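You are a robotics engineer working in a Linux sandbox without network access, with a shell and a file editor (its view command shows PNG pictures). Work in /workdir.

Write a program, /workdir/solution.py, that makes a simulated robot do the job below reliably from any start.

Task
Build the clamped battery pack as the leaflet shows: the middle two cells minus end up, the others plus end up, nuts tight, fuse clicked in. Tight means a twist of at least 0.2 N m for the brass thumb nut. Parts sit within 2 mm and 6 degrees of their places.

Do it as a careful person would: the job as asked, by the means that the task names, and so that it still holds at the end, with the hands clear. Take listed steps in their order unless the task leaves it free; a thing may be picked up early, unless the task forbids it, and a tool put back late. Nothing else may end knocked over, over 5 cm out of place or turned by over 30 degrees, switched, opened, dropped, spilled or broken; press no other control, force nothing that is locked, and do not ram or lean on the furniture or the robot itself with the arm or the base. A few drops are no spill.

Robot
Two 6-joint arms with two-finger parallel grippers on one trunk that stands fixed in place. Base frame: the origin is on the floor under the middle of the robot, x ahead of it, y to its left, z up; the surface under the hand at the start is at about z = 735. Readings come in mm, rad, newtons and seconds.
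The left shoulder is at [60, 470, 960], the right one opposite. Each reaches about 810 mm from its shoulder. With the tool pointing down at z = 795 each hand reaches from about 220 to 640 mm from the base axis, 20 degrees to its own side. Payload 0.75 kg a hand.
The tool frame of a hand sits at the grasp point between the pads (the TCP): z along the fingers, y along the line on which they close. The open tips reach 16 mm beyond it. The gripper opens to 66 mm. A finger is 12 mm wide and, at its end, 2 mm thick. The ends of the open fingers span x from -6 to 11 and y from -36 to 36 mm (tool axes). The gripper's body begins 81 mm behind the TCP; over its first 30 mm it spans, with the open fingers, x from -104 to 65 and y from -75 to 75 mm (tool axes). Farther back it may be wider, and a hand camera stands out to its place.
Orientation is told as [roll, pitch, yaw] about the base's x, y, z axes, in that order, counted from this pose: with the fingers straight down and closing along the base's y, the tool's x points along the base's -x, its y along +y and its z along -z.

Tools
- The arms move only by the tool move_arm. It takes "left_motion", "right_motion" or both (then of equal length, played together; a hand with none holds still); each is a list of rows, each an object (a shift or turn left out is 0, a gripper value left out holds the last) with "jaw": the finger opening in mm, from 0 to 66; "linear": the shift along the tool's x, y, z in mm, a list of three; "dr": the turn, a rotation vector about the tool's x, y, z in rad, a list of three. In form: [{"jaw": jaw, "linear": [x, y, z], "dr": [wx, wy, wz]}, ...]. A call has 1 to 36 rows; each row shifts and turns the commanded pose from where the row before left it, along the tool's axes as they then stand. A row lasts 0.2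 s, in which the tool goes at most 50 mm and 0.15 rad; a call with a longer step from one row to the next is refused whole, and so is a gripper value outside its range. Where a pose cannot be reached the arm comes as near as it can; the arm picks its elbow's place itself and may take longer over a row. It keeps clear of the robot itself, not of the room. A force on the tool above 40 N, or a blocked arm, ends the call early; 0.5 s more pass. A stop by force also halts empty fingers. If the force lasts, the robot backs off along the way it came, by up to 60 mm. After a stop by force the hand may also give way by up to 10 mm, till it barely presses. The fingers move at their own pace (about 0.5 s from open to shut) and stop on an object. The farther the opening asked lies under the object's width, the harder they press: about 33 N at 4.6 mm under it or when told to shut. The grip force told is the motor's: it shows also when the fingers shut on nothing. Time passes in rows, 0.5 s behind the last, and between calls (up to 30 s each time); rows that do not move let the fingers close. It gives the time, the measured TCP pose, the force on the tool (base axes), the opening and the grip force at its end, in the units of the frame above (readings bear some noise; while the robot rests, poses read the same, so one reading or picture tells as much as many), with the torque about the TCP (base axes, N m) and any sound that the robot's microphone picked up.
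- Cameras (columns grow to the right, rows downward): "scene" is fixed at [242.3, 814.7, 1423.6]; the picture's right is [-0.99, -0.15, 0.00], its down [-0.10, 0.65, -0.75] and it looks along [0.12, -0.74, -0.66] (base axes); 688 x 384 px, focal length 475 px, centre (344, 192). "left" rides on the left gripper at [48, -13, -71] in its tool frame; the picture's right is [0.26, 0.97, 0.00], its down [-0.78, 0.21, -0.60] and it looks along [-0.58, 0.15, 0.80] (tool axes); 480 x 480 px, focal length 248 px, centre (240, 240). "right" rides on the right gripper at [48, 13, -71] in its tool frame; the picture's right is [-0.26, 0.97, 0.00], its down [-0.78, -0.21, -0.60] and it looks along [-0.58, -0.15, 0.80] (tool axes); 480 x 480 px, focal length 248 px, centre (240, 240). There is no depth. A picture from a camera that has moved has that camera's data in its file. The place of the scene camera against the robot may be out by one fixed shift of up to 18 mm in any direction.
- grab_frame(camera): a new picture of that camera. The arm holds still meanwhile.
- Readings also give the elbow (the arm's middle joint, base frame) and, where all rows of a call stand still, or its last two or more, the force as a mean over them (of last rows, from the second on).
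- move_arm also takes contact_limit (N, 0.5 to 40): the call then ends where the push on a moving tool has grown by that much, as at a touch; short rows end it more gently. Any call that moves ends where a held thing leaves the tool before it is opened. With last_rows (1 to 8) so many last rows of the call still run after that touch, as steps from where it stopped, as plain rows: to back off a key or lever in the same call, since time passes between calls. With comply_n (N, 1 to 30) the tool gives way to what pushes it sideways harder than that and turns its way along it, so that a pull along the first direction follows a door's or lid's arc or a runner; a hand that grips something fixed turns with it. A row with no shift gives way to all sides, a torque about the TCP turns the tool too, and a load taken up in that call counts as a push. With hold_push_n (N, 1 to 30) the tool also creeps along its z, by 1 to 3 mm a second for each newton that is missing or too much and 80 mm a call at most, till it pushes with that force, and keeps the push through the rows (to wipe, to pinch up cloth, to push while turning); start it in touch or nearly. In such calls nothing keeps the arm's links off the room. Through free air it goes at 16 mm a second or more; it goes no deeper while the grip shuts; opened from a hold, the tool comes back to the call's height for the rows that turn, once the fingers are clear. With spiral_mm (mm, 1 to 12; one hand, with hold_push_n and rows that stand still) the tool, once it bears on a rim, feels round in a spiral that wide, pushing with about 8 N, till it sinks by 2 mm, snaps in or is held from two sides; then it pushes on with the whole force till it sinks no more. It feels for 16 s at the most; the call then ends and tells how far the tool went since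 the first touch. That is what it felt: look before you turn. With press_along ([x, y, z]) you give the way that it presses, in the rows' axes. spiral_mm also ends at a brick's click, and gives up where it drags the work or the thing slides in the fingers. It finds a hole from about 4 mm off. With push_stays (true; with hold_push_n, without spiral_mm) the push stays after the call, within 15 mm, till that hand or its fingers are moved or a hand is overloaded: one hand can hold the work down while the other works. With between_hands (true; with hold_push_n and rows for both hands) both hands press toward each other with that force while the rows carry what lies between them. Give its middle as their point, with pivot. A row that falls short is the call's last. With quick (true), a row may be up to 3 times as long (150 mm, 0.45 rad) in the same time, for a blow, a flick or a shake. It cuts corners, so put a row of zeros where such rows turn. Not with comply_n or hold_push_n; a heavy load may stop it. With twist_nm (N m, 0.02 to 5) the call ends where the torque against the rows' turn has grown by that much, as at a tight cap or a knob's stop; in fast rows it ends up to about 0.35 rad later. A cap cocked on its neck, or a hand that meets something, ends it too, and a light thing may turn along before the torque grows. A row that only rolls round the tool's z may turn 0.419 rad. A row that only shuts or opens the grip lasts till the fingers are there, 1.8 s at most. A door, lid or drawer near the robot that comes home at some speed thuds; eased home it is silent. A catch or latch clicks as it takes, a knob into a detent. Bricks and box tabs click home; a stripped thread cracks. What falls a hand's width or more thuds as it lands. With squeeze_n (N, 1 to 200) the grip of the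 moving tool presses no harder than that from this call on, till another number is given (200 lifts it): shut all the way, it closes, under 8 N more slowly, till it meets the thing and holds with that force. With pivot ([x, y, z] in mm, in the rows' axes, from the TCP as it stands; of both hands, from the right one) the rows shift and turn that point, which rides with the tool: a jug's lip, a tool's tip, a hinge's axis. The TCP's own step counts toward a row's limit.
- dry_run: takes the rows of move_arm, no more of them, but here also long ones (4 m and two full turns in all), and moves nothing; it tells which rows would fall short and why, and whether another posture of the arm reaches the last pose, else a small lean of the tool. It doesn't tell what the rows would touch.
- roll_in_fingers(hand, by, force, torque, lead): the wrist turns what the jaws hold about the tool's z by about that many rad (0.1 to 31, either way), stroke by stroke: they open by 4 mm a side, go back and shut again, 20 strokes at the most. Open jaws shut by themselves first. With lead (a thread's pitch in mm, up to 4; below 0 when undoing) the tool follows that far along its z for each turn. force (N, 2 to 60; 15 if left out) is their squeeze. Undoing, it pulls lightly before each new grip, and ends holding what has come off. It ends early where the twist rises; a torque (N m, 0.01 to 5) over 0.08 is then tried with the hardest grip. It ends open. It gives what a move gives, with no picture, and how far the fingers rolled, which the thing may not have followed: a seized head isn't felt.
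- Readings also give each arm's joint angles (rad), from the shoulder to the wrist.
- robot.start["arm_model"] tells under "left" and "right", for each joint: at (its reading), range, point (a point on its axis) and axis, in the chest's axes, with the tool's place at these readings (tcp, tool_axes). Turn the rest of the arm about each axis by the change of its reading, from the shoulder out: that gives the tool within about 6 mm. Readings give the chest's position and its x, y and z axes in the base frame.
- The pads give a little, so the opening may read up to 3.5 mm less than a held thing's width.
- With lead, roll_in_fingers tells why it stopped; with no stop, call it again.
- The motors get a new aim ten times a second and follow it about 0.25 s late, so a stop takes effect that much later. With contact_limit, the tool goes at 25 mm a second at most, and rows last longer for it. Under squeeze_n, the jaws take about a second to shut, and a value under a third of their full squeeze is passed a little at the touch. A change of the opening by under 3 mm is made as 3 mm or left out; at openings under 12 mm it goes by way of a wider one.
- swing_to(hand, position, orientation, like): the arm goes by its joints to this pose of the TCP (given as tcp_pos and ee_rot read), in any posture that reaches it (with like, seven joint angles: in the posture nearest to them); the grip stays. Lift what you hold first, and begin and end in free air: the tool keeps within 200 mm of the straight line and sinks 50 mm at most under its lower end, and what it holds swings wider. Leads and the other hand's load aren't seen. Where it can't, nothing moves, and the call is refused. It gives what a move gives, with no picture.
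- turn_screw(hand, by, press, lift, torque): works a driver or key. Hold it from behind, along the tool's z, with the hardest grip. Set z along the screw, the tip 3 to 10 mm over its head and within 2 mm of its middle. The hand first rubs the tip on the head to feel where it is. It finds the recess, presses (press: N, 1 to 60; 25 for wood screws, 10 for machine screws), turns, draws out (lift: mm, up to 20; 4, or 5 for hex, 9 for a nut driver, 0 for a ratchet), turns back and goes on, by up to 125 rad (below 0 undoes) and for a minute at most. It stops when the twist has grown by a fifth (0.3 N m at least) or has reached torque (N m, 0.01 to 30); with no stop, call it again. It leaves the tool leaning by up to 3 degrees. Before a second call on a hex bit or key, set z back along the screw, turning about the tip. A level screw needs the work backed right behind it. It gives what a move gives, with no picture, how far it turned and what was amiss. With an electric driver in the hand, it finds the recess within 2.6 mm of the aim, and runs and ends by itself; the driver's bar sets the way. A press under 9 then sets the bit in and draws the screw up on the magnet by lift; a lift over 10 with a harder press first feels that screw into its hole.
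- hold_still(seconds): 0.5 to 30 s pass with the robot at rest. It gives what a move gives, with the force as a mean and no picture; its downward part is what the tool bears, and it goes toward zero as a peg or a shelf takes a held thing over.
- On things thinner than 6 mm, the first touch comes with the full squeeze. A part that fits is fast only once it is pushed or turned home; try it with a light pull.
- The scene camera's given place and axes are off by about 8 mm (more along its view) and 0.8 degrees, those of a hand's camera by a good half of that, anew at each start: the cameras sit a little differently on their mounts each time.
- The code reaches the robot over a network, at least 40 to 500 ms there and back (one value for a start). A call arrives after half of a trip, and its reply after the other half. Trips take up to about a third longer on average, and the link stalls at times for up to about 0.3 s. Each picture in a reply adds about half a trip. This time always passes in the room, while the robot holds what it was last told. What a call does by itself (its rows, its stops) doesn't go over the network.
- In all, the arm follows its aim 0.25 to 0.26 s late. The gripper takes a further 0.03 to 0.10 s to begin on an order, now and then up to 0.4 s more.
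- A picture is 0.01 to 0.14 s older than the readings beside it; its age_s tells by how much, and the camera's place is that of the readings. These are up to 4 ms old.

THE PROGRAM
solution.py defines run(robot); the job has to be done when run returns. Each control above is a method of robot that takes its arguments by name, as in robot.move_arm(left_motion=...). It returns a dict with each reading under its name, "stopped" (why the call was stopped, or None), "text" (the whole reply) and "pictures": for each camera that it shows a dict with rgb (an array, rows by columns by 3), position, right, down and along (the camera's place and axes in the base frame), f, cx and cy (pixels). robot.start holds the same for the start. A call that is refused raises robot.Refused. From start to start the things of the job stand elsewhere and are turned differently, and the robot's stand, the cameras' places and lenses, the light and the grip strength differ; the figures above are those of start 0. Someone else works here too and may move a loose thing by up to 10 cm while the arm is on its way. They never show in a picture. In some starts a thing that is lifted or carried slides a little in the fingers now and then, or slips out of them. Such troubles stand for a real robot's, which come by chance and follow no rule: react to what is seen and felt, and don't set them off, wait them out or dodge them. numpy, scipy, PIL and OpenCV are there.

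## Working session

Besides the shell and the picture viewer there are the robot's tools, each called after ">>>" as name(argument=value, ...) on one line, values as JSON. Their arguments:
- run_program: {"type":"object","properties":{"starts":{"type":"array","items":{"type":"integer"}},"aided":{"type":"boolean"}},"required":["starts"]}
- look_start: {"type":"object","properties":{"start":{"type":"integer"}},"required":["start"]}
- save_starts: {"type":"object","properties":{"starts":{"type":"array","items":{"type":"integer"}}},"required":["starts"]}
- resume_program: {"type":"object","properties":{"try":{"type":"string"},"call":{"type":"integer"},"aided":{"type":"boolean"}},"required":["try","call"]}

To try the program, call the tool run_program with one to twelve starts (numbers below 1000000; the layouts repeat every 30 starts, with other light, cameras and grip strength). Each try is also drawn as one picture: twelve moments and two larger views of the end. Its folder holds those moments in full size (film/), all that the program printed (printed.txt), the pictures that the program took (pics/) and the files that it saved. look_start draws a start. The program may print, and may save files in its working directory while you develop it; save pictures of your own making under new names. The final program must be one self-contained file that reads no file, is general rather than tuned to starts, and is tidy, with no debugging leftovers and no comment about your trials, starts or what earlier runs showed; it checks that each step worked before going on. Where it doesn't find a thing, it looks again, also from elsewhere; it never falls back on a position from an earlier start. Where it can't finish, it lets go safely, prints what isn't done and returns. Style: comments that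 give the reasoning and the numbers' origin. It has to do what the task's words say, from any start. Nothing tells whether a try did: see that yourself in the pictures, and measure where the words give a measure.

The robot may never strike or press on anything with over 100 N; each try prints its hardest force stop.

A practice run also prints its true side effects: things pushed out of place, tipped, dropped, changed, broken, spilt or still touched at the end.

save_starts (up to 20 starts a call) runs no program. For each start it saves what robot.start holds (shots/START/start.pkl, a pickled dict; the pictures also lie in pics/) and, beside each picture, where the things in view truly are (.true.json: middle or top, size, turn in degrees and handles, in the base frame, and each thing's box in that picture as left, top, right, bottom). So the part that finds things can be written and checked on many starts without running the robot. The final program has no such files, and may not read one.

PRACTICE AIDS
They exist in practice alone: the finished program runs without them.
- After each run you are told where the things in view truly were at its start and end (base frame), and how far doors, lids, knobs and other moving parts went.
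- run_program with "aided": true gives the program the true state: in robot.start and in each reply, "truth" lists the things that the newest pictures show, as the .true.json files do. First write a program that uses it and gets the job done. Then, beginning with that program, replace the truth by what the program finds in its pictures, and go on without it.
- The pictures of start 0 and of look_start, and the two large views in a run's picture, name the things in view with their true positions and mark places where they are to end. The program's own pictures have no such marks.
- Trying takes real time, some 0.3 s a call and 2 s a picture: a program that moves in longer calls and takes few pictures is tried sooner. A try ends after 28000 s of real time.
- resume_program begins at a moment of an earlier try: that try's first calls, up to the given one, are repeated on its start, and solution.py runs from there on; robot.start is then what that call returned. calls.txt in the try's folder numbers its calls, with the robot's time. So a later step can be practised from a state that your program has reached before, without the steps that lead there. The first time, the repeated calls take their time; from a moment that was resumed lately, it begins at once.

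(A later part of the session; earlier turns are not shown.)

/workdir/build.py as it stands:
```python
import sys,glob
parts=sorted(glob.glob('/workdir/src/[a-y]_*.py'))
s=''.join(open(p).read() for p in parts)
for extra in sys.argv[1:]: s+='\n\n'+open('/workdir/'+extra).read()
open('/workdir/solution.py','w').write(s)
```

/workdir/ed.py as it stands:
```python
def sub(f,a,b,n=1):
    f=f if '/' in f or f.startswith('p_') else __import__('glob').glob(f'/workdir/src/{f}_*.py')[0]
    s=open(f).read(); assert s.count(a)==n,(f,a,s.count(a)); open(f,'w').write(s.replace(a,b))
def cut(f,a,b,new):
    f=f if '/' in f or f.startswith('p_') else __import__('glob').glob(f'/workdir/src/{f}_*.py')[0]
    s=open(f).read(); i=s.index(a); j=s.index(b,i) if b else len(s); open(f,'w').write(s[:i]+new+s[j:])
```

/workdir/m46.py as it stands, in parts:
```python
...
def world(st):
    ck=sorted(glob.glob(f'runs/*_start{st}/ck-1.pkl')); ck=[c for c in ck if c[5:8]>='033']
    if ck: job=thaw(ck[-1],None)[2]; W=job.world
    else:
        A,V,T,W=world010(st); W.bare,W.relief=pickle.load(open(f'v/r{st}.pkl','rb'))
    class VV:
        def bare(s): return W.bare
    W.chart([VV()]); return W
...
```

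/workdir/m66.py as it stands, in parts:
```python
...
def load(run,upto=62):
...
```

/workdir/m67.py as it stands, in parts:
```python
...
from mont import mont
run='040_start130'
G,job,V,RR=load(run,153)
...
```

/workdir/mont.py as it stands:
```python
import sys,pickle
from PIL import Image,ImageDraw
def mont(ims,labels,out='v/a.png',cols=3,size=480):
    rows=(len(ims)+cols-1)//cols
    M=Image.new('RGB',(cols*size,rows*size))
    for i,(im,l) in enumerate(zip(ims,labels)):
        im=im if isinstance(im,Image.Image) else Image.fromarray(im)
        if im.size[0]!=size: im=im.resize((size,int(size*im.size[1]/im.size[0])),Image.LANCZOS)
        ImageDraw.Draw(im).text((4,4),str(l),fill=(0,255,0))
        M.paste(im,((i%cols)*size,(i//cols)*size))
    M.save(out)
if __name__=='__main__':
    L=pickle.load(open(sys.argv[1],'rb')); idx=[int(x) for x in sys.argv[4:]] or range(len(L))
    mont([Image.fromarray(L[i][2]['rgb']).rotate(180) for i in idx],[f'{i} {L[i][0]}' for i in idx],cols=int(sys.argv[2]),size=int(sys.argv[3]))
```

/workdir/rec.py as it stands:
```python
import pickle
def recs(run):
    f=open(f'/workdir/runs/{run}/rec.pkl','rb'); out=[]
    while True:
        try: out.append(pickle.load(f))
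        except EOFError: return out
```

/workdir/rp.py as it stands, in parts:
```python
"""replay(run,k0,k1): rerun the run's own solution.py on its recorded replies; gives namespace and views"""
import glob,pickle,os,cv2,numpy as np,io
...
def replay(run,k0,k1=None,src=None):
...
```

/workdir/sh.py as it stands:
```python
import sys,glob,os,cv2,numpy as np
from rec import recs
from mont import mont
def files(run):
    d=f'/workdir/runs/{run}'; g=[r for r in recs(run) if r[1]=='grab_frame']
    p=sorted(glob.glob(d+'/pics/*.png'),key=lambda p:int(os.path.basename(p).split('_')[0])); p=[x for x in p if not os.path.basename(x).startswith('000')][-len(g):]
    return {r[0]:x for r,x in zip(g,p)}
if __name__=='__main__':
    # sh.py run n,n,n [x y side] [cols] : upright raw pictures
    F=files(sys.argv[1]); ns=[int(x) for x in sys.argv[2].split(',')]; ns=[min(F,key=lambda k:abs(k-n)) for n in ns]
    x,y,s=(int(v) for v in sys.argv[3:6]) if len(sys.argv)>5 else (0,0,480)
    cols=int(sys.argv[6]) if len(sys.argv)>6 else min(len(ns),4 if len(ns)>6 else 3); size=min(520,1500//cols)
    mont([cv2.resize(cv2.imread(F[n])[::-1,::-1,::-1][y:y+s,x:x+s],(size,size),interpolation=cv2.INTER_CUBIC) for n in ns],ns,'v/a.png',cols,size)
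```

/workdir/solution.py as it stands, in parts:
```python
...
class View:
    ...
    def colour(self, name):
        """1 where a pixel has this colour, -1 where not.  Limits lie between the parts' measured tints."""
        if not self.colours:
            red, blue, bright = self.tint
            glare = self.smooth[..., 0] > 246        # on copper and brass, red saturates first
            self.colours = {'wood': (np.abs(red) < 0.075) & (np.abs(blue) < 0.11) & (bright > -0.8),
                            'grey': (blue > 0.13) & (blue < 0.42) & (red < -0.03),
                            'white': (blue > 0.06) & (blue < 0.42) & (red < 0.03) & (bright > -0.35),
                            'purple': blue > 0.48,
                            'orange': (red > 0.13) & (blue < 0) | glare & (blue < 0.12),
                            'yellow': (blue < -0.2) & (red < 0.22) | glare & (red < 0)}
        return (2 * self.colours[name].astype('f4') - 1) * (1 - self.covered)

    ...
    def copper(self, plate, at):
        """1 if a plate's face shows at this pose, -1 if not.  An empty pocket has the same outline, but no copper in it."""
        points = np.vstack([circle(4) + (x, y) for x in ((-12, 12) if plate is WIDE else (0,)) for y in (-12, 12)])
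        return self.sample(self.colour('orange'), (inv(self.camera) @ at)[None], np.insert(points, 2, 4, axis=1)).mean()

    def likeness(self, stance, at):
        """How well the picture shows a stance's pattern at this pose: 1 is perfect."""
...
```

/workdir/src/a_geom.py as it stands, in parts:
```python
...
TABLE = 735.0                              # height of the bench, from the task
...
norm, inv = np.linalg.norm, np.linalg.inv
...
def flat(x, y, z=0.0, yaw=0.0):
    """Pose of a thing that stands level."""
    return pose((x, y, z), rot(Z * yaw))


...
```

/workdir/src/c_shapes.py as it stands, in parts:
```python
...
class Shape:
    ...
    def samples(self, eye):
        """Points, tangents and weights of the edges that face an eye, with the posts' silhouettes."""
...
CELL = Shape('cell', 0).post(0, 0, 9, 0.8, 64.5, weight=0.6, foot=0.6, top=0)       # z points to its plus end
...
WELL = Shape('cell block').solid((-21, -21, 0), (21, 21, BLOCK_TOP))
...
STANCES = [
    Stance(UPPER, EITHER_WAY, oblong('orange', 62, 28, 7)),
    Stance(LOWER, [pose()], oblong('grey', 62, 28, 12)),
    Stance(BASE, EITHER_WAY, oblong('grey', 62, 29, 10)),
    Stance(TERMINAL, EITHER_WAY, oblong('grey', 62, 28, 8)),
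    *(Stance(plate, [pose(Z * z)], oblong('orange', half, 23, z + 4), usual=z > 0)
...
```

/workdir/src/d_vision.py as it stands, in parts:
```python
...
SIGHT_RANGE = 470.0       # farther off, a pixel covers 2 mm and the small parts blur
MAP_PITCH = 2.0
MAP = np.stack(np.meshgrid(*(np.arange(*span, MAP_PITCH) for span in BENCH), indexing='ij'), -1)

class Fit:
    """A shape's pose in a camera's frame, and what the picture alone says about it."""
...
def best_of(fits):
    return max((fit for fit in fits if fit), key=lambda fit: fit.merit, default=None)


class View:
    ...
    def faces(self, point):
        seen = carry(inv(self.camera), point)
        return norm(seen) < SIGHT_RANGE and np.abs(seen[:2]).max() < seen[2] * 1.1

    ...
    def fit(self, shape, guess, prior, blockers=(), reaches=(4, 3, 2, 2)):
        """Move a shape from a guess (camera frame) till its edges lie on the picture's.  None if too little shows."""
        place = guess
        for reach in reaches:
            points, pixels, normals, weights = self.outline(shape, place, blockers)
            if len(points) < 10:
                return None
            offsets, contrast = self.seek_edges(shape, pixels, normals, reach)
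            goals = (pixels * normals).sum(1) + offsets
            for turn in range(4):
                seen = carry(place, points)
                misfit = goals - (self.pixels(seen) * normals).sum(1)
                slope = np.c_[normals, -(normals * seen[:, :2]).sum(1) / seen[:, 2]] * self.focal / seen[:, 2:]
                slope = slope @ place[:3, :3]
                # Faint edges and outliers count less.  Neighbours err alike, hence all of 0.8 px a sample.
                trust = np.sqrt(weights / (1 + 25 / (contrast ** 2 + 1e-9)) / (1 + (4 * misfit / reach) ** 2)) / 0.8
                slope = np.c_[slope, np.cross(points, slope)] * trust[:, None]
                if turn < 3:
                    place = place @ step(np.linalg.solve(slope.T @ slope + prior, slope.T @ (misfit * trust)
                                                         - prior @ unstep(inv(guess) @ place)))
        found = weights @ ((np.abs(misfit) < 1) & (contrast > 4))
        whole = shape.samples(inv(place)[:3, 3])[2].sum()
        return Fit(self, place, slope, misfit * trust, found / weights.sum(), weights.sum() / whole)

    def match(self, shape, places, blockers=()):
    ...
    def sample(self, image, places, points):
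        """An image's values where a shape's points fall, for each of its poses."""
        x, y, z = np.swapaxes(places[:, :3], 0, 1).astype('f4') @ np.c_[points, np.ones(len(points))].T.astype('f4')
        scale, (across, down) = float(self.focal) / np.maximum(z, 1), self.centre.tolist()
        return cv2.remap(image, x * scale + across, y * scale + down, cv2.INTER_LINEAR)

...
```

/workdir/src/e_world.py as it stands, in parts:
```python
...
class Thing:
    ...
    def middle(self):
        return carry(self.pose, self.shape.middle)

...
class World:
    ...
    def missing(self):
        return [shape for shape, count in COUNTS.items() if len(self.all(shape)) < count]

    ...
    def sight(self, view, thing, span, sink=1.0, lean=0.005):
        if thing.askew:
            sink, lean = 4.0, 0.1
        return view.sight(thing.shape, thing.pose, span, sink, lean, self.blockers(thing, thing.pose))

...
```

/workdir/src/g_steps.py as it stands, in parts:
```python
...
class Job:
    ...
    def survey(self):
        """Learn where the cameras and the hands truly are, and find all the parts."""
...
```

View /workdir/v/a.png

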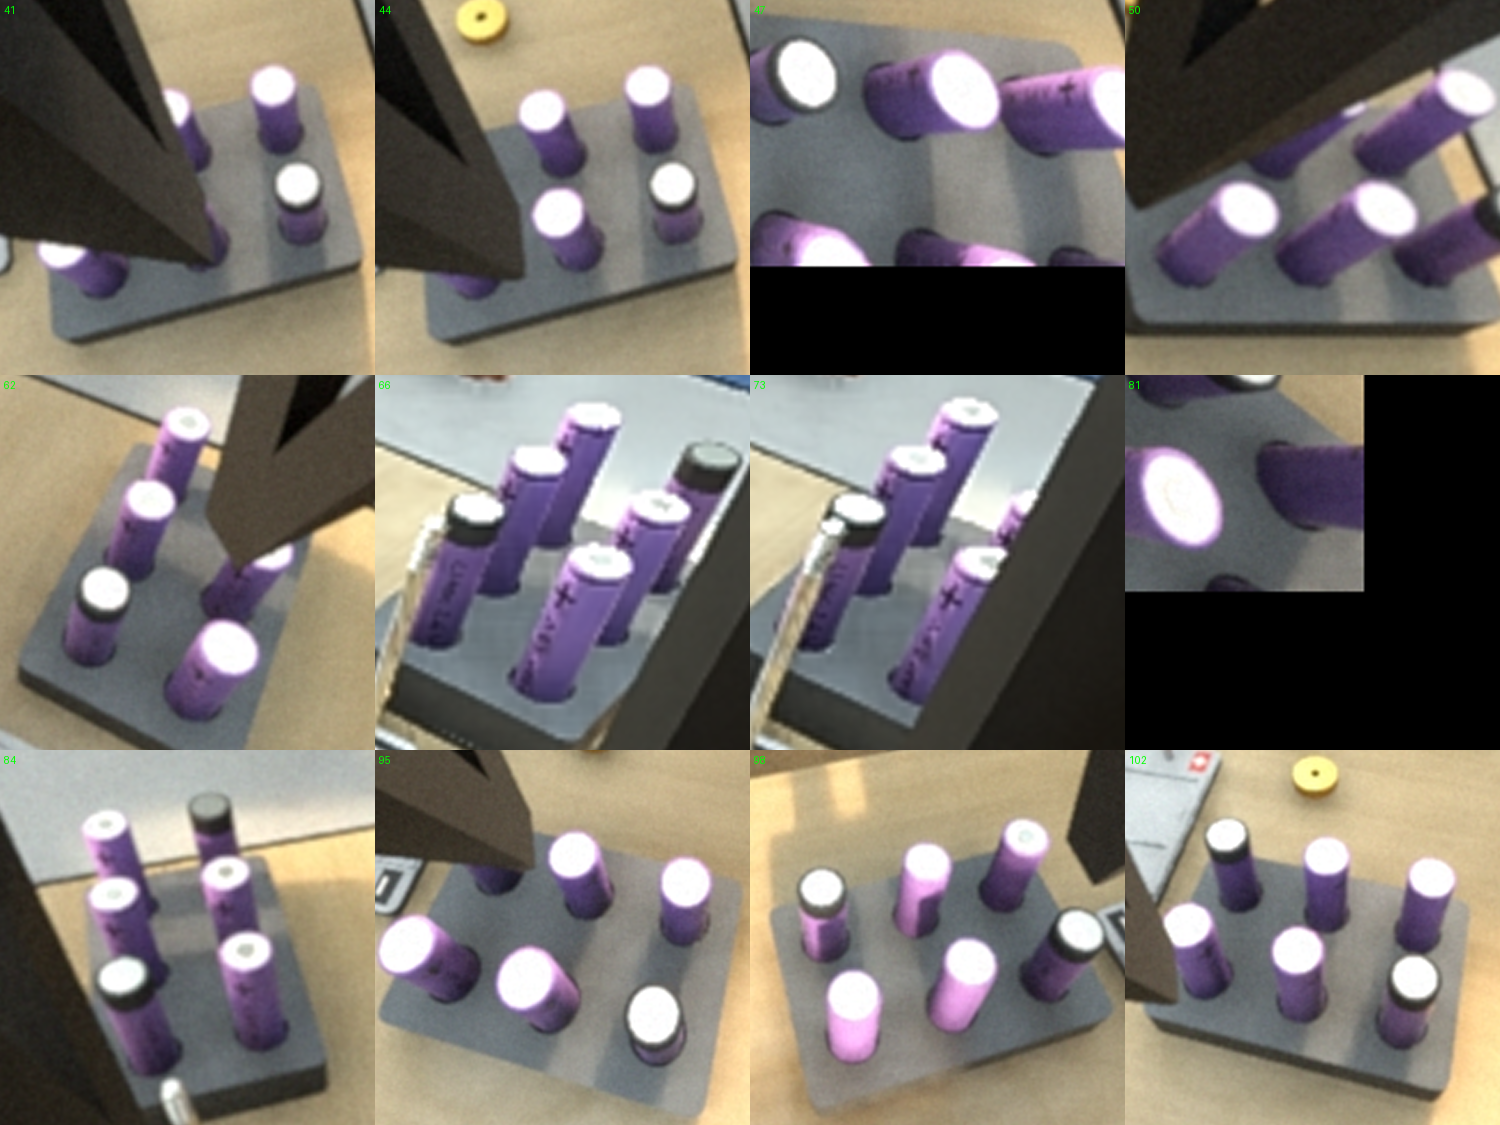

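```bash
cd /workdir && export OMP_NUM_THREADS=1 OPENBLAS_NUM_THREADS=1 && cat > e16.py <<'E'
from ed import *
sub('d',"""        found = weights @ ((np.abs(misfit) < 1) & (contrast > 4))
        whole = shape.samples(inv(place)[:3, 3])[2].sum()
        return Fit(self, place, slope, misfit * trust, found / weights.sum(), weights.sum() / whole)
""","""        found = (np.abs(misfit) < 1) & (contrast > 4)
        # Sunlight on bare metal blooms over the edges round it, so an edge that is missing there says little.
        glare = self.sample(self.smooth, place[None], points)[0].min(1) > GLARE
        share = weights @ found / (weights @ (1 - 0.8 * (glare & ~found)))
        return Fit(self, place, slope, misfit * trust, share, weights.sum() / shape.samples(inv(place)[:3, 3])[2].sum())
""")
sub('d',"MAP_PITCH = 2.0\n","GLARE = 200               # of 255, in all three colours\nMAP_PITCH = 2.0\n")
E
python3 e16.py && python3 build.py && cat > m68.py <<'E'
from m66 import *
run='040_start130'
G,job,V,RR=load(run,153)
G['GLARE']=999
try: job.survey()
except Exception as e: print(repr(e))
globals().update(G)
cells=[(353,-161),(396,-202),(355,-245),(395,-160),(354,-203),(397,-244)]
off=np.array([5.5,5.5])
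st=[s for s in STANCES if s.shape is CELL][0]
for gl in (999,235,215,200,180):
  G['GLARE']=gl; A=[]
  for n,v in V.items():
    if n<41 or not v.faces(np.array([380,-197,780.])): continue
    for c in cells:
        at=flat(*(c+off),TABLE)
        bl=[(CELL,flat(*(o+off),TABLE+4)) for o in cells if o!=c]+[(WELL,at)]
        f=best_of([v.sight(CELL,at@r,6,1,0.005,bl) for r in st.rests])
        if f and f.shown>.5: A.append(f.share)
  print(gl,len(A),np.percentile(A,[5,10,25,50,75]))
E
python3 m68.py
```

```text
Lost('the cell is nowhere to be seen')
999 75 [0.49 0.53 0.61 0.75 0.82]
235 75 [0.63 0.72 0.77 0.83 0.86]
215 75 [0.69 0.77 0.8  0.85 0.88]
200 75 [0.71 0.79 0.81 0.85 0.88]
180 75 [0.73 0.79 0.82 0.86 0.89]
```

```bash
cd /workdir && export OMP_NUM_THREADS=1 OPENBLAS_NUM_THREADS=1 && cat > m69.py <<'E'
from m66 import *
import pickle
gl=int(sys.argv[1])
for run in sys.argv[2:]:
    G,job,V,RR=load(run); G['GLARE']=gl; ws=[]; w0=G['World'].weigh
    def weigh(s,th,*a):
        w=w0(s,th,*a); ws.append((th.shape.name,th.middle,w,th)); return w
    G['World'].weigh=weigh
    try: job.survey()
    except Exception as e: pass
    T={}
    for r in RR[:63]:
        for t in r[3].get('truth') or []:
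            if 'middle' in t: T[(t['name'],tuple(np.round(np.array(t['middle'])/8)))]=np.array(t['middle'])
    key={'base':'pack base','lower frame':'lower','upper frame':'upper','terminal plate':'terminal','wide plate':'wide','narrow plate':'narrow','cell':'pack cell','sleeve':'sleeve','nut':'thumb','fuse':'yellow fuse'}
    true=lambda n,m:any(key[n] in k[0] and np.linalg.norm((v-m)[:2])<12 for k,v in T.items())
    acc=[(n,w) for n,m,w,th in ws if th in job.world.things]
    low=sorted(acc,key=lambda x:x[1])[:3]
    bad=sorted([(n,w) for n,m,w,th in ws if not true(n,m)],key=lambda x:-x[1])[:2]
    wrong=[(t.shape.name,t.middle.round()) for t in job.world.things if not true(t.shape.name,t.middle)]
    f=lambda L:' '.join('%s %.2f'%(n[:6],w) for n,w in L)
    print(gl,run[4:],'miss',[s.name for s in job.world.missing()],'low',f(low),'| false',f(bad),wrong or '',flush=True)
E
R=$(cd runs; ls -d 040_* 039_start{62,90,96,63,107,109} 038_start{33,47,67}); (python3 m69.py 999 $R > v/g999.txt &  python3 m69.py 215 $R > v/g215.txt; wait); paste -d'\n' v/g999.txt v/g215.txt | cut -c1-170
```

```text
Still running in the background as job /tmp/bash_jobs.1000/ba3d2305aa5d (pid 15974).
```

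```bash
cd /workdir; paste -d'\n' v/g999.txt v/g215.txt | cut -c1-170
```

```text
999 start33 miss [] low narrow 0.43 cell 0.72 wide p 0.88 | false lower  5.55 termin 5.43 [('base', array([414., 166., 786.])), ('lower frame', array([418.,  -0., 741.]))
215 start33 miss [] low narrow 0.29 cell 0.72 wide p 0.90 | false lower  5.58 termin 5.45 [('base', array([414., 166., 786.])), ('lower frame', array([418.,  -0., 741.]))
999 start47 miss [] low cell 0.82 cell 1.44 narrow 1.57 | false nut 5.91 sleeve 5.31 [('base', array([444., 101., 786.])), ('lower frame', array([410., 343., 741.])), ('u
215 start47 miss [] low cell 0.84 cell 1.46 narrow 1.57 | false nut 5.90 sleeve 5.34 [('base', array([444., 101., 786.])), ('lower frame', array([410., 343., 741.])), ('u
999 start67 miss [] low narrow 0.61 cell 0.81 wide p 0.91 | false sleeve 4.72 fuse 4.57 [('base', array([322., 160., 786.])), ('lower frame', array([401., 382., 741.])), 
215 start67 miss [] low narrow 0.61 cell 0.84 wide p 0.91 | false sleeve 4.77 fuse 4.57 [('base', array([322., 160., 786.])), ('lower frame', array([401., 382., 741.])), 
999 start107 miss [] low cell 0.52 cell 1.08 cell 1.19 | false nut 5.47 sleeve 5.10 [('base', array([444., 100., 786.])), ('lower frame', array([410., 342., 741.])), ('up
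215 start107 miss [] low cell 0.56 cell 1.40 narrow 1.59 | false nut 5.47 sleeve 5.09 [('base', array([444., 100., 786.])), ('lower frame', array([410., 342., 741.])), ('
999 start109 miss [] low cell 0.78 cell 0.91 cell 1.03 | false termin 5.39 narrow 4.07 [('base', array([ 479., -108.,  786.])), ('lower frame', array([354.,  -7., 741.]))
215 start109 miss [] low cell 0.81 cell 0.92 cell 1.03 | false termin 5.39 narrow 4.07 [('base', array([ 479., -108.,  786.])), ('lower frame', array([354.,  -7., 741.]))
999 start62 miss ['cell'] low fuse 0.61 cell 0.71 cell 0.82 | false lower  6.21 base 4.86 [('base', array([525.,  -8., 786.])), ('lower frame', array([369.,  56., 741.]))
215 start62 miss [] low cell 0.50 fuse 0.81 cell 0.96 | false lower  6.21 base 4.93 [('base', array([525.,  -8., 786.])), ('lower frame', array([369.,  56., 741.])), ('up
999 start63 miss [] low cell 0.66 fuse 1.38 cell 1.45 | false lower  5.88 termin 4.88 [('base', array([413., 166., 786.])), ('lower frame', array([417.,  -0., 741.])), ('
215 start63 miss [] low cell 0.67 fuse 1.38 cell 1.46 | false lower  5.88 termin 4.88 [('base', array([413., 166., 786.])), ('lower frame', array([417.,  -0., 741.])), ('
999 start90 miss [] low wide p 0.30 narrow 0.49 cell 0.88 | false sleeve 7.34 sleeve 5.65 [('base', array([447., 140., 786.])), ('lower frame', array([413., 343., 741.]))
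215 start90 miss [] low wide p 0.30 narrow 0.49 cell 0.98 | false sleeve 7.31 sleeve 5.65 [('base', array([447., 140., 786.])), ('lower frame', array([413., 343., 741.]))
999 start96 miss [] low narrow 1.12 cell 1.30 cell 1.30 | false nut 7.31 nut 6.30 [('base', array([335.,  87., 786.])), ('lower frame', array([504., 168., 741.])), ('uppe
215 start96 miss [] low narrow 1.12 cell 1.30 cell 1.33 | false nut 7.31 nut 6.32 [('base', array([335.,  87., 786.])), ('lower frame', array([504., 168., 741.])), ('uppe
999 start121 miss [] low cell 0.31 cell 0.56 cell 0.97 | false lower  6.64 wide p 4.23 [('base', array([ 431., -117.,  786.])), ('lower frame', array([417., 156., 741.]))
215 start121 miss [] low cell 0.33 cell 0.56 cell 1.03 | false lower  6.64 wide p 4.23 [('base', array([ 431., -117.,  786.])), ('lower frame', array([417., 156., 741.]))
999 start124 miss [] low fuse 0.88 cell 1.04 sleeve 1.25 | false termin 5.31 lower  4.99 [('base', array([422., -26., 786.])), ('lower frame', array([427., 243., 741.])),
215 start124 miss [] low fuse 0.89 cell 1.04 sleeve 1.25 | false termin 5.31 lower  4.99 [('base', array([422., -26., 786.])), ('lower frame', array([427., 243., 741.])),
999 start125 miss [] low cell 0.78 nut 1.11 cell 1.17 | false lower  7.34 sleeve 6.09 [('base', array([297.,  11., 786.])), ('lower frame', array([486.,  16., 741.])), ('
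215 start125 miss [] low cell 0.76 nut 1.11 cell 1.28 | false lower  7.34 sleeve 6.09 [('base', array([297.,  11., 786.])), ('lower frame', array([486.,  16., 741.])), ('

215 start128 miss [] low narrow 0.73 cell 0.76 cell 0.98 | false termin 5.93 sleeve 5.33 [('base', array([333.,  65., 786.])), ('lower frame', array([370., 221., 741.])),
```

```bash
cd /workdir && export OMP_NUM_THREADS=1 OPENBLAS_NUM_THREADS=1 && kill -- -$(cat /tmp/bash_jobs.1000/ba3d2305aa5d/pid); sed -i 's/^GLARE = 200 /GLARE = 215 /' src/d_vision.py && python3 build.py && (python3 m66.py 040_start130 | grep -E "cell|narrow|040" | cut -c1-200) & 
cd /workdir; cat lg.py; for s in 125 132; do echo == $s; grep -n -B22 -A12 "NOT SEATED" runs/040_start$s/log.txt | grep -v -E "land|line" | cut -d- -f2- | cut -c1-150; done; wait
```

```text
import sys,re
run=sys.argv[1]; a,b=(int(x) for x in sys.argv[2:4]); k=-9; drop=sys.argv[4:] 
for l in open(f'/workdir/runs/{run}/log.txt'):
    m=re.match(r'\s*\d+\s+\d+ STEP (-?\d+)',l)
    if m: k=int(m.group(1))
    if a<=k<=b and re.match(r'\s*\d+\s+\d+ ',l) and not any(d in l for d in drop+['vantage']):
        p=l.split(None,2)+[""]; print(p[0],re.sub(r'(?<=\d)\.(?=[,\]])','',re.sub(r'-0\.(?=[,\]])','0',p[2].rstrip())).replace('True','T').replace('False','NO')[:150])
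== 125
 438    943   held True narr:1.00/1.00 [0.1,0.,-0.2,0.1,0.,-0.3]
 439    945   picked True narr:1.00/1.00 [0.1,0.4,-0.6]
 440    945   held True narr:1.00/1.00 [-0.1,-0.,0.1,0.1,0.2,-0.1]
 440    945   vantage [94.3,10.4,0.]
 444    957   held True narr:0.98/1.00 [-0.2,0.1,0.2,0.,0.1,0.2]
 444    957   pack True narr:0.98/1.00 uppe:0.98/0.41 [-1.1,0.8,-1.2,-0.,-0.1,-0.2]
 447    962   held True narr:0.95/1.00 [-0.,0.,0.1,0.2,-0.,-0.]
 447    962   pack True narr:0.95/1.00 uppe:0.97/0.45 [0.7,0.,0.,-0.,0.1,-0.]
 447    962   miss [-1.1,-0.3,31.] [-0.4,0.4,0.2]
 450    966   held True narr:0.84/1.00 [0.,0.,0.,0.1,-0.1,0.1]
 450    966   pack True narr:0.84/1.00 uppe:1.00/0.39 [0.1,0.4,-0.6,-0.,-0.,0.]
 450    966   miss [0.3,0.2,7.7] [-0.7,0.5,-0.]
 451    968   grip 66.00 65.70
 460    993   pack True uppe:1.00/0.39 uppe:0.98/0.47 [-0.,0.,0.1,-0.,0.1,-0.]
 460    993   pack True wide:0.91/0.70 uppe:0.98/0.53 [-0.2,-0.8,1.6,-0.,-0.,-0.1]
 460    993   pack True wide:1.00/0.75 uppe:0.87/0.53 [0.4,0.8,-0.9,-0.1,-0.,0.1]
 460    993   offset wide plate wide:0.95/0.76 [0.5,-0.7,1.4] [-2.6,-1.3,-0.1]
 460    993   pack True wide:0.95/0.76 uppe:0.98/0.46 [-0.2,-0.1,-0.7,0.,0.1,-0.]
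 460    993   pack True narr:0.92/0.66 uppe:0.98/0.53 [-0.2,-0.8,1.6,-0.,-0.,-0.1]
 460    993   pack True narr:1.00/0.65 uppe:0.87/0.53 [0.4,0.8,-0.9,-0.1,-0.,0.1]
 460    993   offset narrow plate narr:1.00/0.53 [-0.8,0.,1.3] [-1.5,-1.8,-0.8]
343: 460    993  NOT SEATED narrow plate into the upper frame
 460    993  pick narrow plate [292.2,33.4,817.4] right cost 2.77 w 46.00 lean 0 to [292.1,34.2,820.4]
 466   1008   grip 0.00 45.00
 467   1008   held False narr:0.45/0.65 [0.,-0.,-0.,-0.,-0.,0.]
 468   1010   picked True narr:0.45/0.65 [0.3,-0.,0.1]
 469   1010   held True narr:0.90/1.00 [-0.1,-0.1,0.5,-0.1,5.2,0.1]
 469   1010   vantage [0.,0.,0.]
 472   1014   held True narr:0.91/1.00 [-0.,-0.1,-0.,-0.,-0.1,0.]
 472   1014   pack True narr:0.91/1.00 uppe:0.94/0.39 [-0.8,-0.4,0.,-0.,0.1,-0.1]
 475   1018   held True narr:0.94/1.00 [0.,-0.1,-0.,0.,-0.1,-0.1]
 475   1018   pack True narr:0.94/1.00 uppe:0.96/0.45 [0.5,-0.1,1.6,-0.,-0.,-0.3]
 475   1018   miss [-1.1,1.6,29.2] [-0.1,-4.9,0.2]
== 132
 471    850   picked True narr:1.00/1.00 [0.8,0.,0.4]
 472    850   held True narr:0.95/1.00 [0.,0.,0.,-0.1,0.1,0.]
 472    850   vantage [121.7,22.,0.]
 476    863   held True narr:0.90/1.00 [0.,-0.2,0.1,-0.1,0.,0.2]
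 476    863   pack True narr:0.90/1.00 uppe:0.97/0.40 [-0.1,-0.7,-0.2,0.,0.1,0.]
 479    868   held True narr:0.98/1.00 [-0.2,-0.,0.1,0.,0.1,-0.2]
 479    868   pack True narr:0.98/1.00 uppe:0.97/0.33 [0.5,0.3,-0.3,-0.,-0.1,-0.]
 479    868   miss [0.4,-0.5,31.8] [0.2,0.4,-0.3]
 485    876   held True narr:0.96/1.00 [0.2,-0.,0.1,-0.1,0.1,0.2]
 485    876   pack True narr:0.96/1.00 uppe:0.98/0.26 [0.1,0.2,-0.3,-0.,-0.1,0.]
 485    876   miss [-0.3,-1.,5.8] [0.1,0.6,-0.4]
 489    880   held True narr:0.96/1.00 [-0.,-0.,0.,-0.1,0.1,0.1]
 489    880   pack True narr:0.96/1.00 uppe:0.96/0.28 [0.1,0.2,0.3,-0.,-0.,-0.1]
 489    880   miss [0.1,-0.4,4.3] [0.3,0.5,-0.2]
 490    882   grip 66.00 65.80
 499    906   pack True uppe:0.96/0.28 uppe:0.99/0.37 [0.2,-0.3,-0.4,-0.,-0.1,-0.]
 499    906   pack True wide:1.00/0.88 uppe:0.92/0.56 [-0.2,0.1,1.2,-0.2,-0.1,0.]
 499    906   pack True wide:1.00/0.76 uppe:0.94/0.52 [0.2,-0.3,-0.2,0.1,0.,0.]
 499    906   offset wide plate wide:1.00/0.54 None None
 499    906  FORGET wide plate [281.7,40.,816.9]
364: 499    906  NOT SEATED wide plate into the upper frame
 499    906   pack True uppe:0.26/0.51 uppe:0.23/0.52 [0.1,-0.,-1.,0.,-0.,-0.1]
 499    906   pack True uppe:0.65/0.83 uppe:0.65/0.83 [-0.2,0.2,1.4,-0.3,-0.1,-0.]
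 499    906   pack True uppe:0.69/0.77 uppe:0.70/0.77 [0.2,-0.4,-0.4,0.1,0.1,0.1]
 499    906   offset narrow plate narr:1.00/0.86 [0.2,0.2,-0.6] [0.2,0.1,-0.1]
 509    937   pack True uppe:0.66/0.81 uppe:0.67/0.81 [-0.3,0.1,-0.5,0.1,0.1,0.]
 509    937   pack True uppe:0.65/0.83 uppe:0.65/0.83 [0.1,0.5,1.2,-0.3,-0.1,-0.]
 509    937   pack True wide:1.00/0.76 uppe:0.77/0.70 [-0.,-0.9,-0.8,0.1,0.,0.]
 509    937   offset wide plate wide:1.00/0.54 [0.7,0.1,-0.2] [-0.7,-1.,-0.2]
 509    937 STEP 14 terminal plate wall 1191 cpu 112
 509    937  pick terminal plate [496.2,71.4,744.5] left cost 0.98 w 56.00 lean 10 to [282.3,28.3,818.7]
 514    947   grip 0.00 55.30
040_start130 ['narrow plate']
('narrow plate', [247.0, 361.0, 749.0], np.float64(-2.42))
('narrow plate', [247.0, 346.0, 749.0], np.float64(-1.78))
('narrow plate', [319.0, 130.0, 749.0], np.float64(3.35))
('narrow plate', [373.0, 293.0, 749.0], np.float64(-0.03))
('narrow plate', [247.0, 361.0, 749.0], np.float64(-2.42))
('narrow plate', [247.0, 346.0, 749.0], np.float64(-1.78))
('narrow plate', [373.0, 293.0, 749.0], np.float64(-0.03))
('cell', [360.0, -199.0, 772.0], np.float64(0.61))
('cell', [401.0, -197.0, 772.0], np.float64(1.38))
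('cell', [402.0, -239.0, 772.0], np.float64(1.64))
('cell', [361.0, -241.0, 771.0], np.float64(0.62))
('cell', [402.0, -239.0, 772.0], np.float64(1.77))
('cell', [359.0, -156.0, 772.0], np.float64(0.97))
('cell', [400.0, -156.0, 771.0], np.float64(0.66))
('cell', [403.0, -239.0, 772.0], np.float64(1.62))
('cell', [403.0, -239.0, 772.0], np.float64(1.74))
('cell', [403.0, -196.0, 768.0], np.float64(0.54))
('cell', [405.0, -239.0, 768.0], np.float64(0.53))
('cell', [361.0, -198.0, 768.0], np.float64(-0.71))
('cell', [403.0, -196.0, 768.0], np.float64(0.53))
('cell', [402.0, -200.0, 768.0], np.float64(0.48))
('cell', [358.0, -158.0, 768.0], np.float64(0.28))
('cell', [363.0, -244.0, 767.0], np.float64(0.1))
('cell', [401.0, -158.0, 767.0], np.float64(0.13))
('cell', [404.0, -244.0, 768.0], np.float64(0.47))
('cell', [403.0, -242.0, 768.0], np.float64(0.43))
narrow plate [318.  130.2 749. ] 5
cell [ 403.2 -238.6  771.6] 4
cell [ 401.8 -197.4  771.6] 3
cell [ 359.3 -156.7  771.6] 1
cell [ 400.3 -155.3  771.4] 2
cell [ 361.  -239.6  771.4] 1
cell [ 360.6 -198.2  771.6] 1
```

```bash
cd /workdir && export OMP_NUM_THREADS=1 OPENBLAS_NUM_THREADS=1 && python3 sh.py 040_start132 492,496,499,502,505,509; python3 lg.py 040_start131 -1 1 land line held ' pack ' | head -60
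```

```text
62 STEP -1  wall 387 cpu 49
62 pick base [400.2,31.9,785.5] left cost 0.73 w 5.80 lean 0 to [301,68,735]
68 grip 0.00 4.70
70 FORGET base [401.1,29.9,818.7]
70 SEARCH base
76 FORGET narrow plate [307.4,360.5,749]
76 pick base [390.1,31.7,785.5] left cost 0.73 w 5.80 lean 0 to [301,68,735]
81 grip 0.00 4.70
83 picked T base:0.95/0.37 [-0.2,0,0.7]
83 set_down [301,68,735] 90
90 grip 26.20 26.80
92 SEARCH narrow plate
99 STEP 0 narrow plate into the base wall 553 cpu 79
99 pick narrow plate [307.9,360.2,749] left cost 1.67 w 46.00 lean 0 to [301.4,44.4,752]
107 grip 0.00 44.70
109 picked T narr:0.94/1.00 [0.4,-0.1,0.8]
117 miss [0.8,0.5,31.5] [-0.1,-6.7,-0.3]
124 miss [1,0.3,8.9] [-0.3,-3.7,-0.3]
129 miss [0,-1,7] [-0.4,-3.5,-0.4]
137 miss [-1.3,-0.2,9.1] [-0.2,-3.8,-0.5]
142 miss [0.5,0,7] [-0.3,-3.8,-0.2]
143 grip 66.00 65.80
153 offset narrow plate narr:0.99/1.00 [1.2,0.3,2] [0.6,-1.4,0.3]
153 NOT SEATED narrow plate into the base
153 pick narrow plate [300.6,45.6,749.9] right cost 3.65 w 46.00 lean 0 to [300.9,44.5,752.9]
159 grip 0.00 44.70
161 picked T narr:0.93/0.69 [1.8,0.8,-1.3]
168 miss [0.1,0.1,31.8] [-0.4,0.3,-0.5]
176 miss [0.5,-1.3,4.5] [-0.3,0.2,0]
180 miss [-0.3,0.7,3.3] [-0.2,0,-0.3]
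187 miss [0.3,0.1,2.5] [-0.2,0,-0.1]
188 grip 66.00 65.80
198 offset narrow plate narr:1.00/0.53 [-0.2,0.4,0.4] [0.1,0,-0.4]
198 STEP 1 wide plate into the base wall 678 cpu 83
198 pick wide plate [306.6,310.6,749] left cost 2.65 w 46.00 lean 0 to [300.9,80,752.3]
203 grip 0.00 45.00
205 picked T wide:0.92/1.00 [0.6,-0.1,0.1]
212 miss [0.2,-0.3,29.6] [-0.4,-2.4,0]
215 miss [1.3,0,6.1] [-0.6,-2.7,0.1]
223 miss [-2.4,-1.6,9.4] [-1,-2,0.1]
229 miss [1,0.4,6.6] [-1.2,-2.1,0.5]
235 miss [0.1,0.9,7] [-1.2,-2.1,0.3]
243 miss [-1.2,0.6,7] [-1.3,-2.1,0.3]
251 miss [0.6,0.6,5] [-1.4,-2.6,0.4]
252 grip 66.00 66.00
263 offset narrow plate narr:1.00/0.53 [-0.2,0,-0.4] [-0.1,1.4,-1]
263 offset wide plate wide:1.00/0.76 [0.1,0.3,0] [-1.8,0.3,0.6]
```

View /workdir/v/a.png

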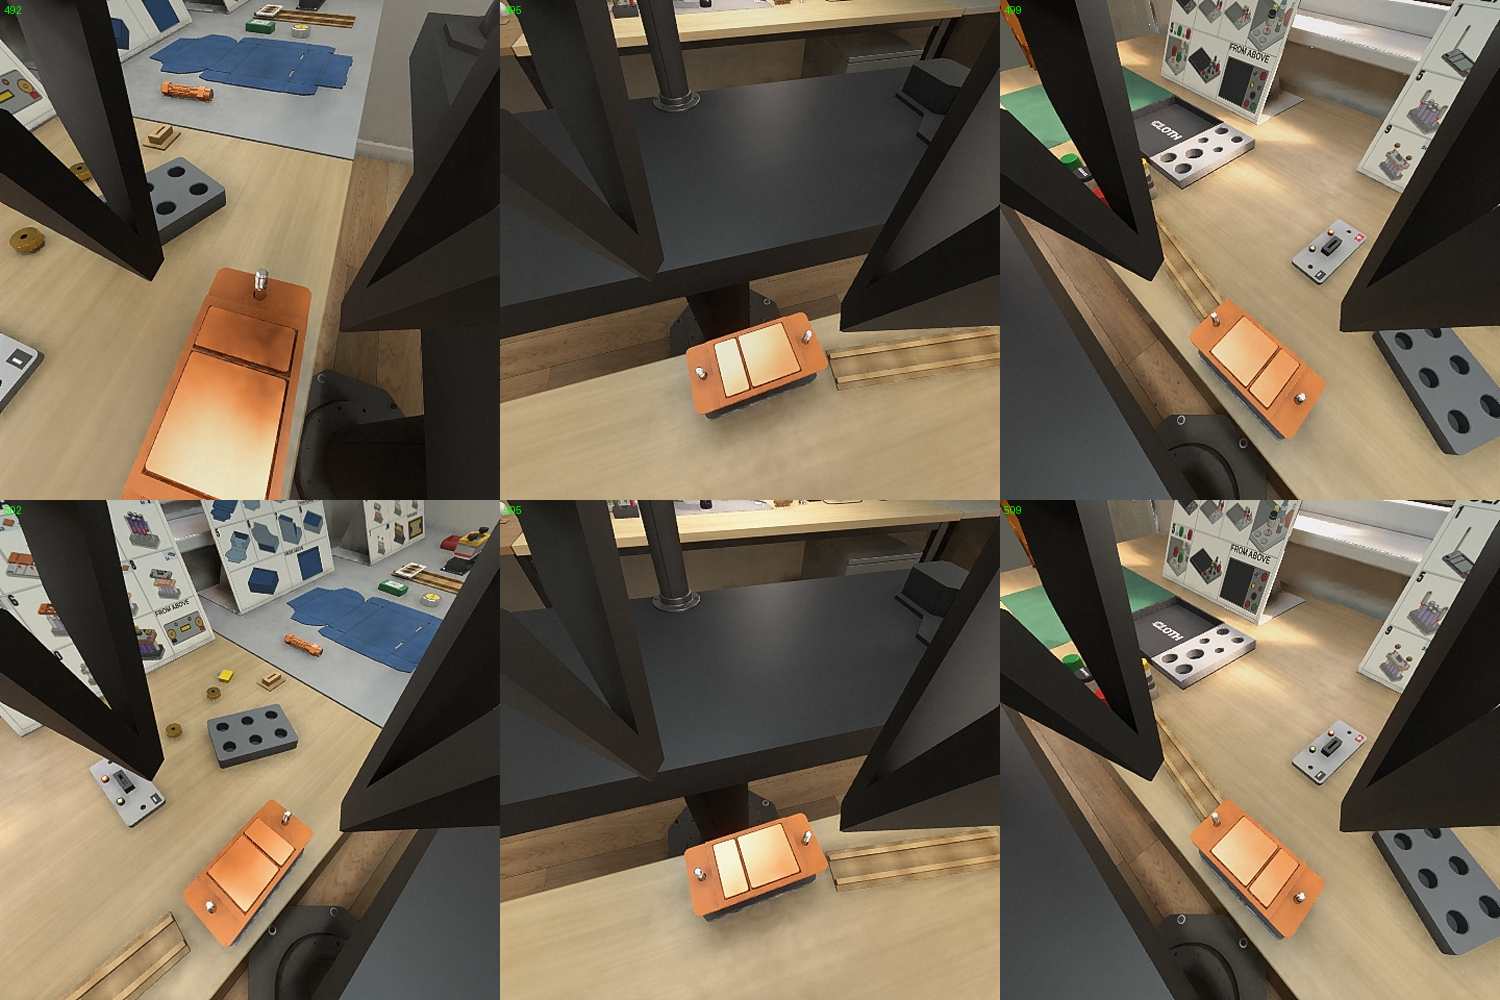

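```bash
cd /workdir && export OMP_NUM_THREADS=1 OPENBLAS_NUM_THREADS=1 && cat > e17.py <<'E'
from ed import *
sub('d',"""                            'yellow': (blue < -0.2) & (red < 0.22) | glare & (red < 0)}
""","""                            'yellow': (blue < -0.2) & (red < 0.22) | glare & (red < 0),
                            'warm': (blue < 0.06) & (bright > -0.8) | (red > 0.13) & (blue < 0) | glare & (blue < 0.12)}
""")
sub('d',"""        \"\"\"1 if a plate's face shows at this pose, -1 if not.  An empty pocket has the same outline, but no copper in it.\"\"\"
""","""        \"\"\"1 if a plate's face shows at this pose, -1 if not.

        An empty pocket has the same outline, but grey plastic or the cells' caps in it.  Copper may glare as pale as wood.
        \"\"\"
""")
sub('d',"return self.sample(self.colour('orange'), (inv(self.camera) @ at)","return self.sample(self.colour('warm'), (inv(self.camera) @ at)")
E
python3 e17.py && python3 build.py && cat > m70.py <<'E'
import sys,pickle
from rp import *
from sh import files
# copper test on pictures with the pocket full / empty
import runpy
N=runpy.run_path('solution.py')
for run,k in (('040_start132',12),('040_start132',0),('040_start125',12),('040_start121',0),('040_start124',12)):
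    G,job,V=replay(run,k,k+2)
    T=G['TASKS']
    for n,v in V.items():
        if not v.faces(job.pack[:3,3]+[0,0,T[k].seat[2,3]]): continue
        red,blue,bright=v.tint; glare=v.smooth[...,0]>246
        v.colour('orange'); o=v.colours['orange']; w=(blue<0.06)&(bright>-.8)|o
        out=[]
        for t in T[k:k+2]:
            for img in (o,w):
                v.colours['orange']=img; out.append(v.copper(t.shape,job.pack@t.seat))
        if not v.held: print(run[4:],k,n,np.round(out,2))
E
timeout 500 python3 m70.py; awk 'length>130' solution.py | wc -l;  awk 'length>120' solution.py | wc -l
```

```text
499  NOT SEATED wide plate into the upper frame
start132 12 456 [ 1.  1. -1. -1.]
start132 12 459 [ 0.  1. -1. -1.]
start132 12 463 [-1.    0.09 -1.   -1.  ]
start132 12 492 [0.   0.71 1.   1.  ]
start132 12 495 [-0.62  0.5  -1.   -0.36]
start132 12 499 [-0.26  1.    0.25  1.  ]
start132 12 502 [0.78 1.   0.57 1.  ]
start132 12 505 [-0.29  0.61 -1.   -0.3 ]
start132 12 509 [-0.29  1.    0.1   1.  ]
start132 0 66 [-1.   -1.   -1.   -0.73]
start132 0 94 [ 0.79  0.79 -1.   -1.  ]
start132 0 98 [ 0.7  1.  -1.  -1. ]
start132 0 102 [-1.  1. -1. -1.]
start132 0 105 [ 1.    1.   -1.   -0.54]
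start132 0 128 [1. 1. 1. 1.]
start132 0 133 [1. 1. 1. 1.]
start132 0 136 [1. 1. 1. 1.]
460  NOT SEATED narrow plate into the upper frame
start125 12 390 [-0.27 -0.19  0.    0.76]
start125 12 423 [ 1.  1. -1. -1.]
start125 12 427 [-1.  1. -1. -1.]
start125 12 430 [ 0.88  1.   -1.   -1.  ]
start125 12 453 [1. 1. 1. 1.]
start125 12 457 [1. 1. 1. 1.]
start125 12 460 [1. 1. 1. 1.]
start125 12 463 [0.83 1.   1.   1.  ]
start125 12 481 [1. 1. 1. 1.]
start125 12 485 [1. 1. 1. 1.]
start125 12 489 [1. 1. 1. 1.]
start121 0 82 [-1. -1. -1. -1.]
start121 0 116 [ 0.42  1.   -0.64 -0.64]
start121 0 121 [ 1.  1. -1. -1.]
start121 0 124 [ 1.  1. -1. -1.]
start121 0 129 [ 1.    1.   -0.96 -0.9 ]
start121 0 153 [1. 1. 1. 1.]
start121 0 159 [1. 1. 1. 1.]
start121 0 163 [-1.   1.   0.5  1. ]
start124 12 429 [-0.48 -0.14  1.    1.  ]
start124 12 449 [ 1.  1. -1. -1.]
start124 12 453 [ 1.  1. -1. -1.]
start124 12 456 [ 1.  1. -1. -1.]
start124 12 461 [0.5  0.5  0.51 0.66]
start124 12 485 [0.21 0.95 1.   1.  ]
start124 12 489 [1. 1. 1. 1.]
start124 12 492 [1. 1. 1. 1.]
9
63
```

```bash
cd /workdir && export OMP_NUM_THREADS=1 OPENBLAS_NUM_THREADS=1 && python3 build.py p_dev.py
```

```text
(no output)
```

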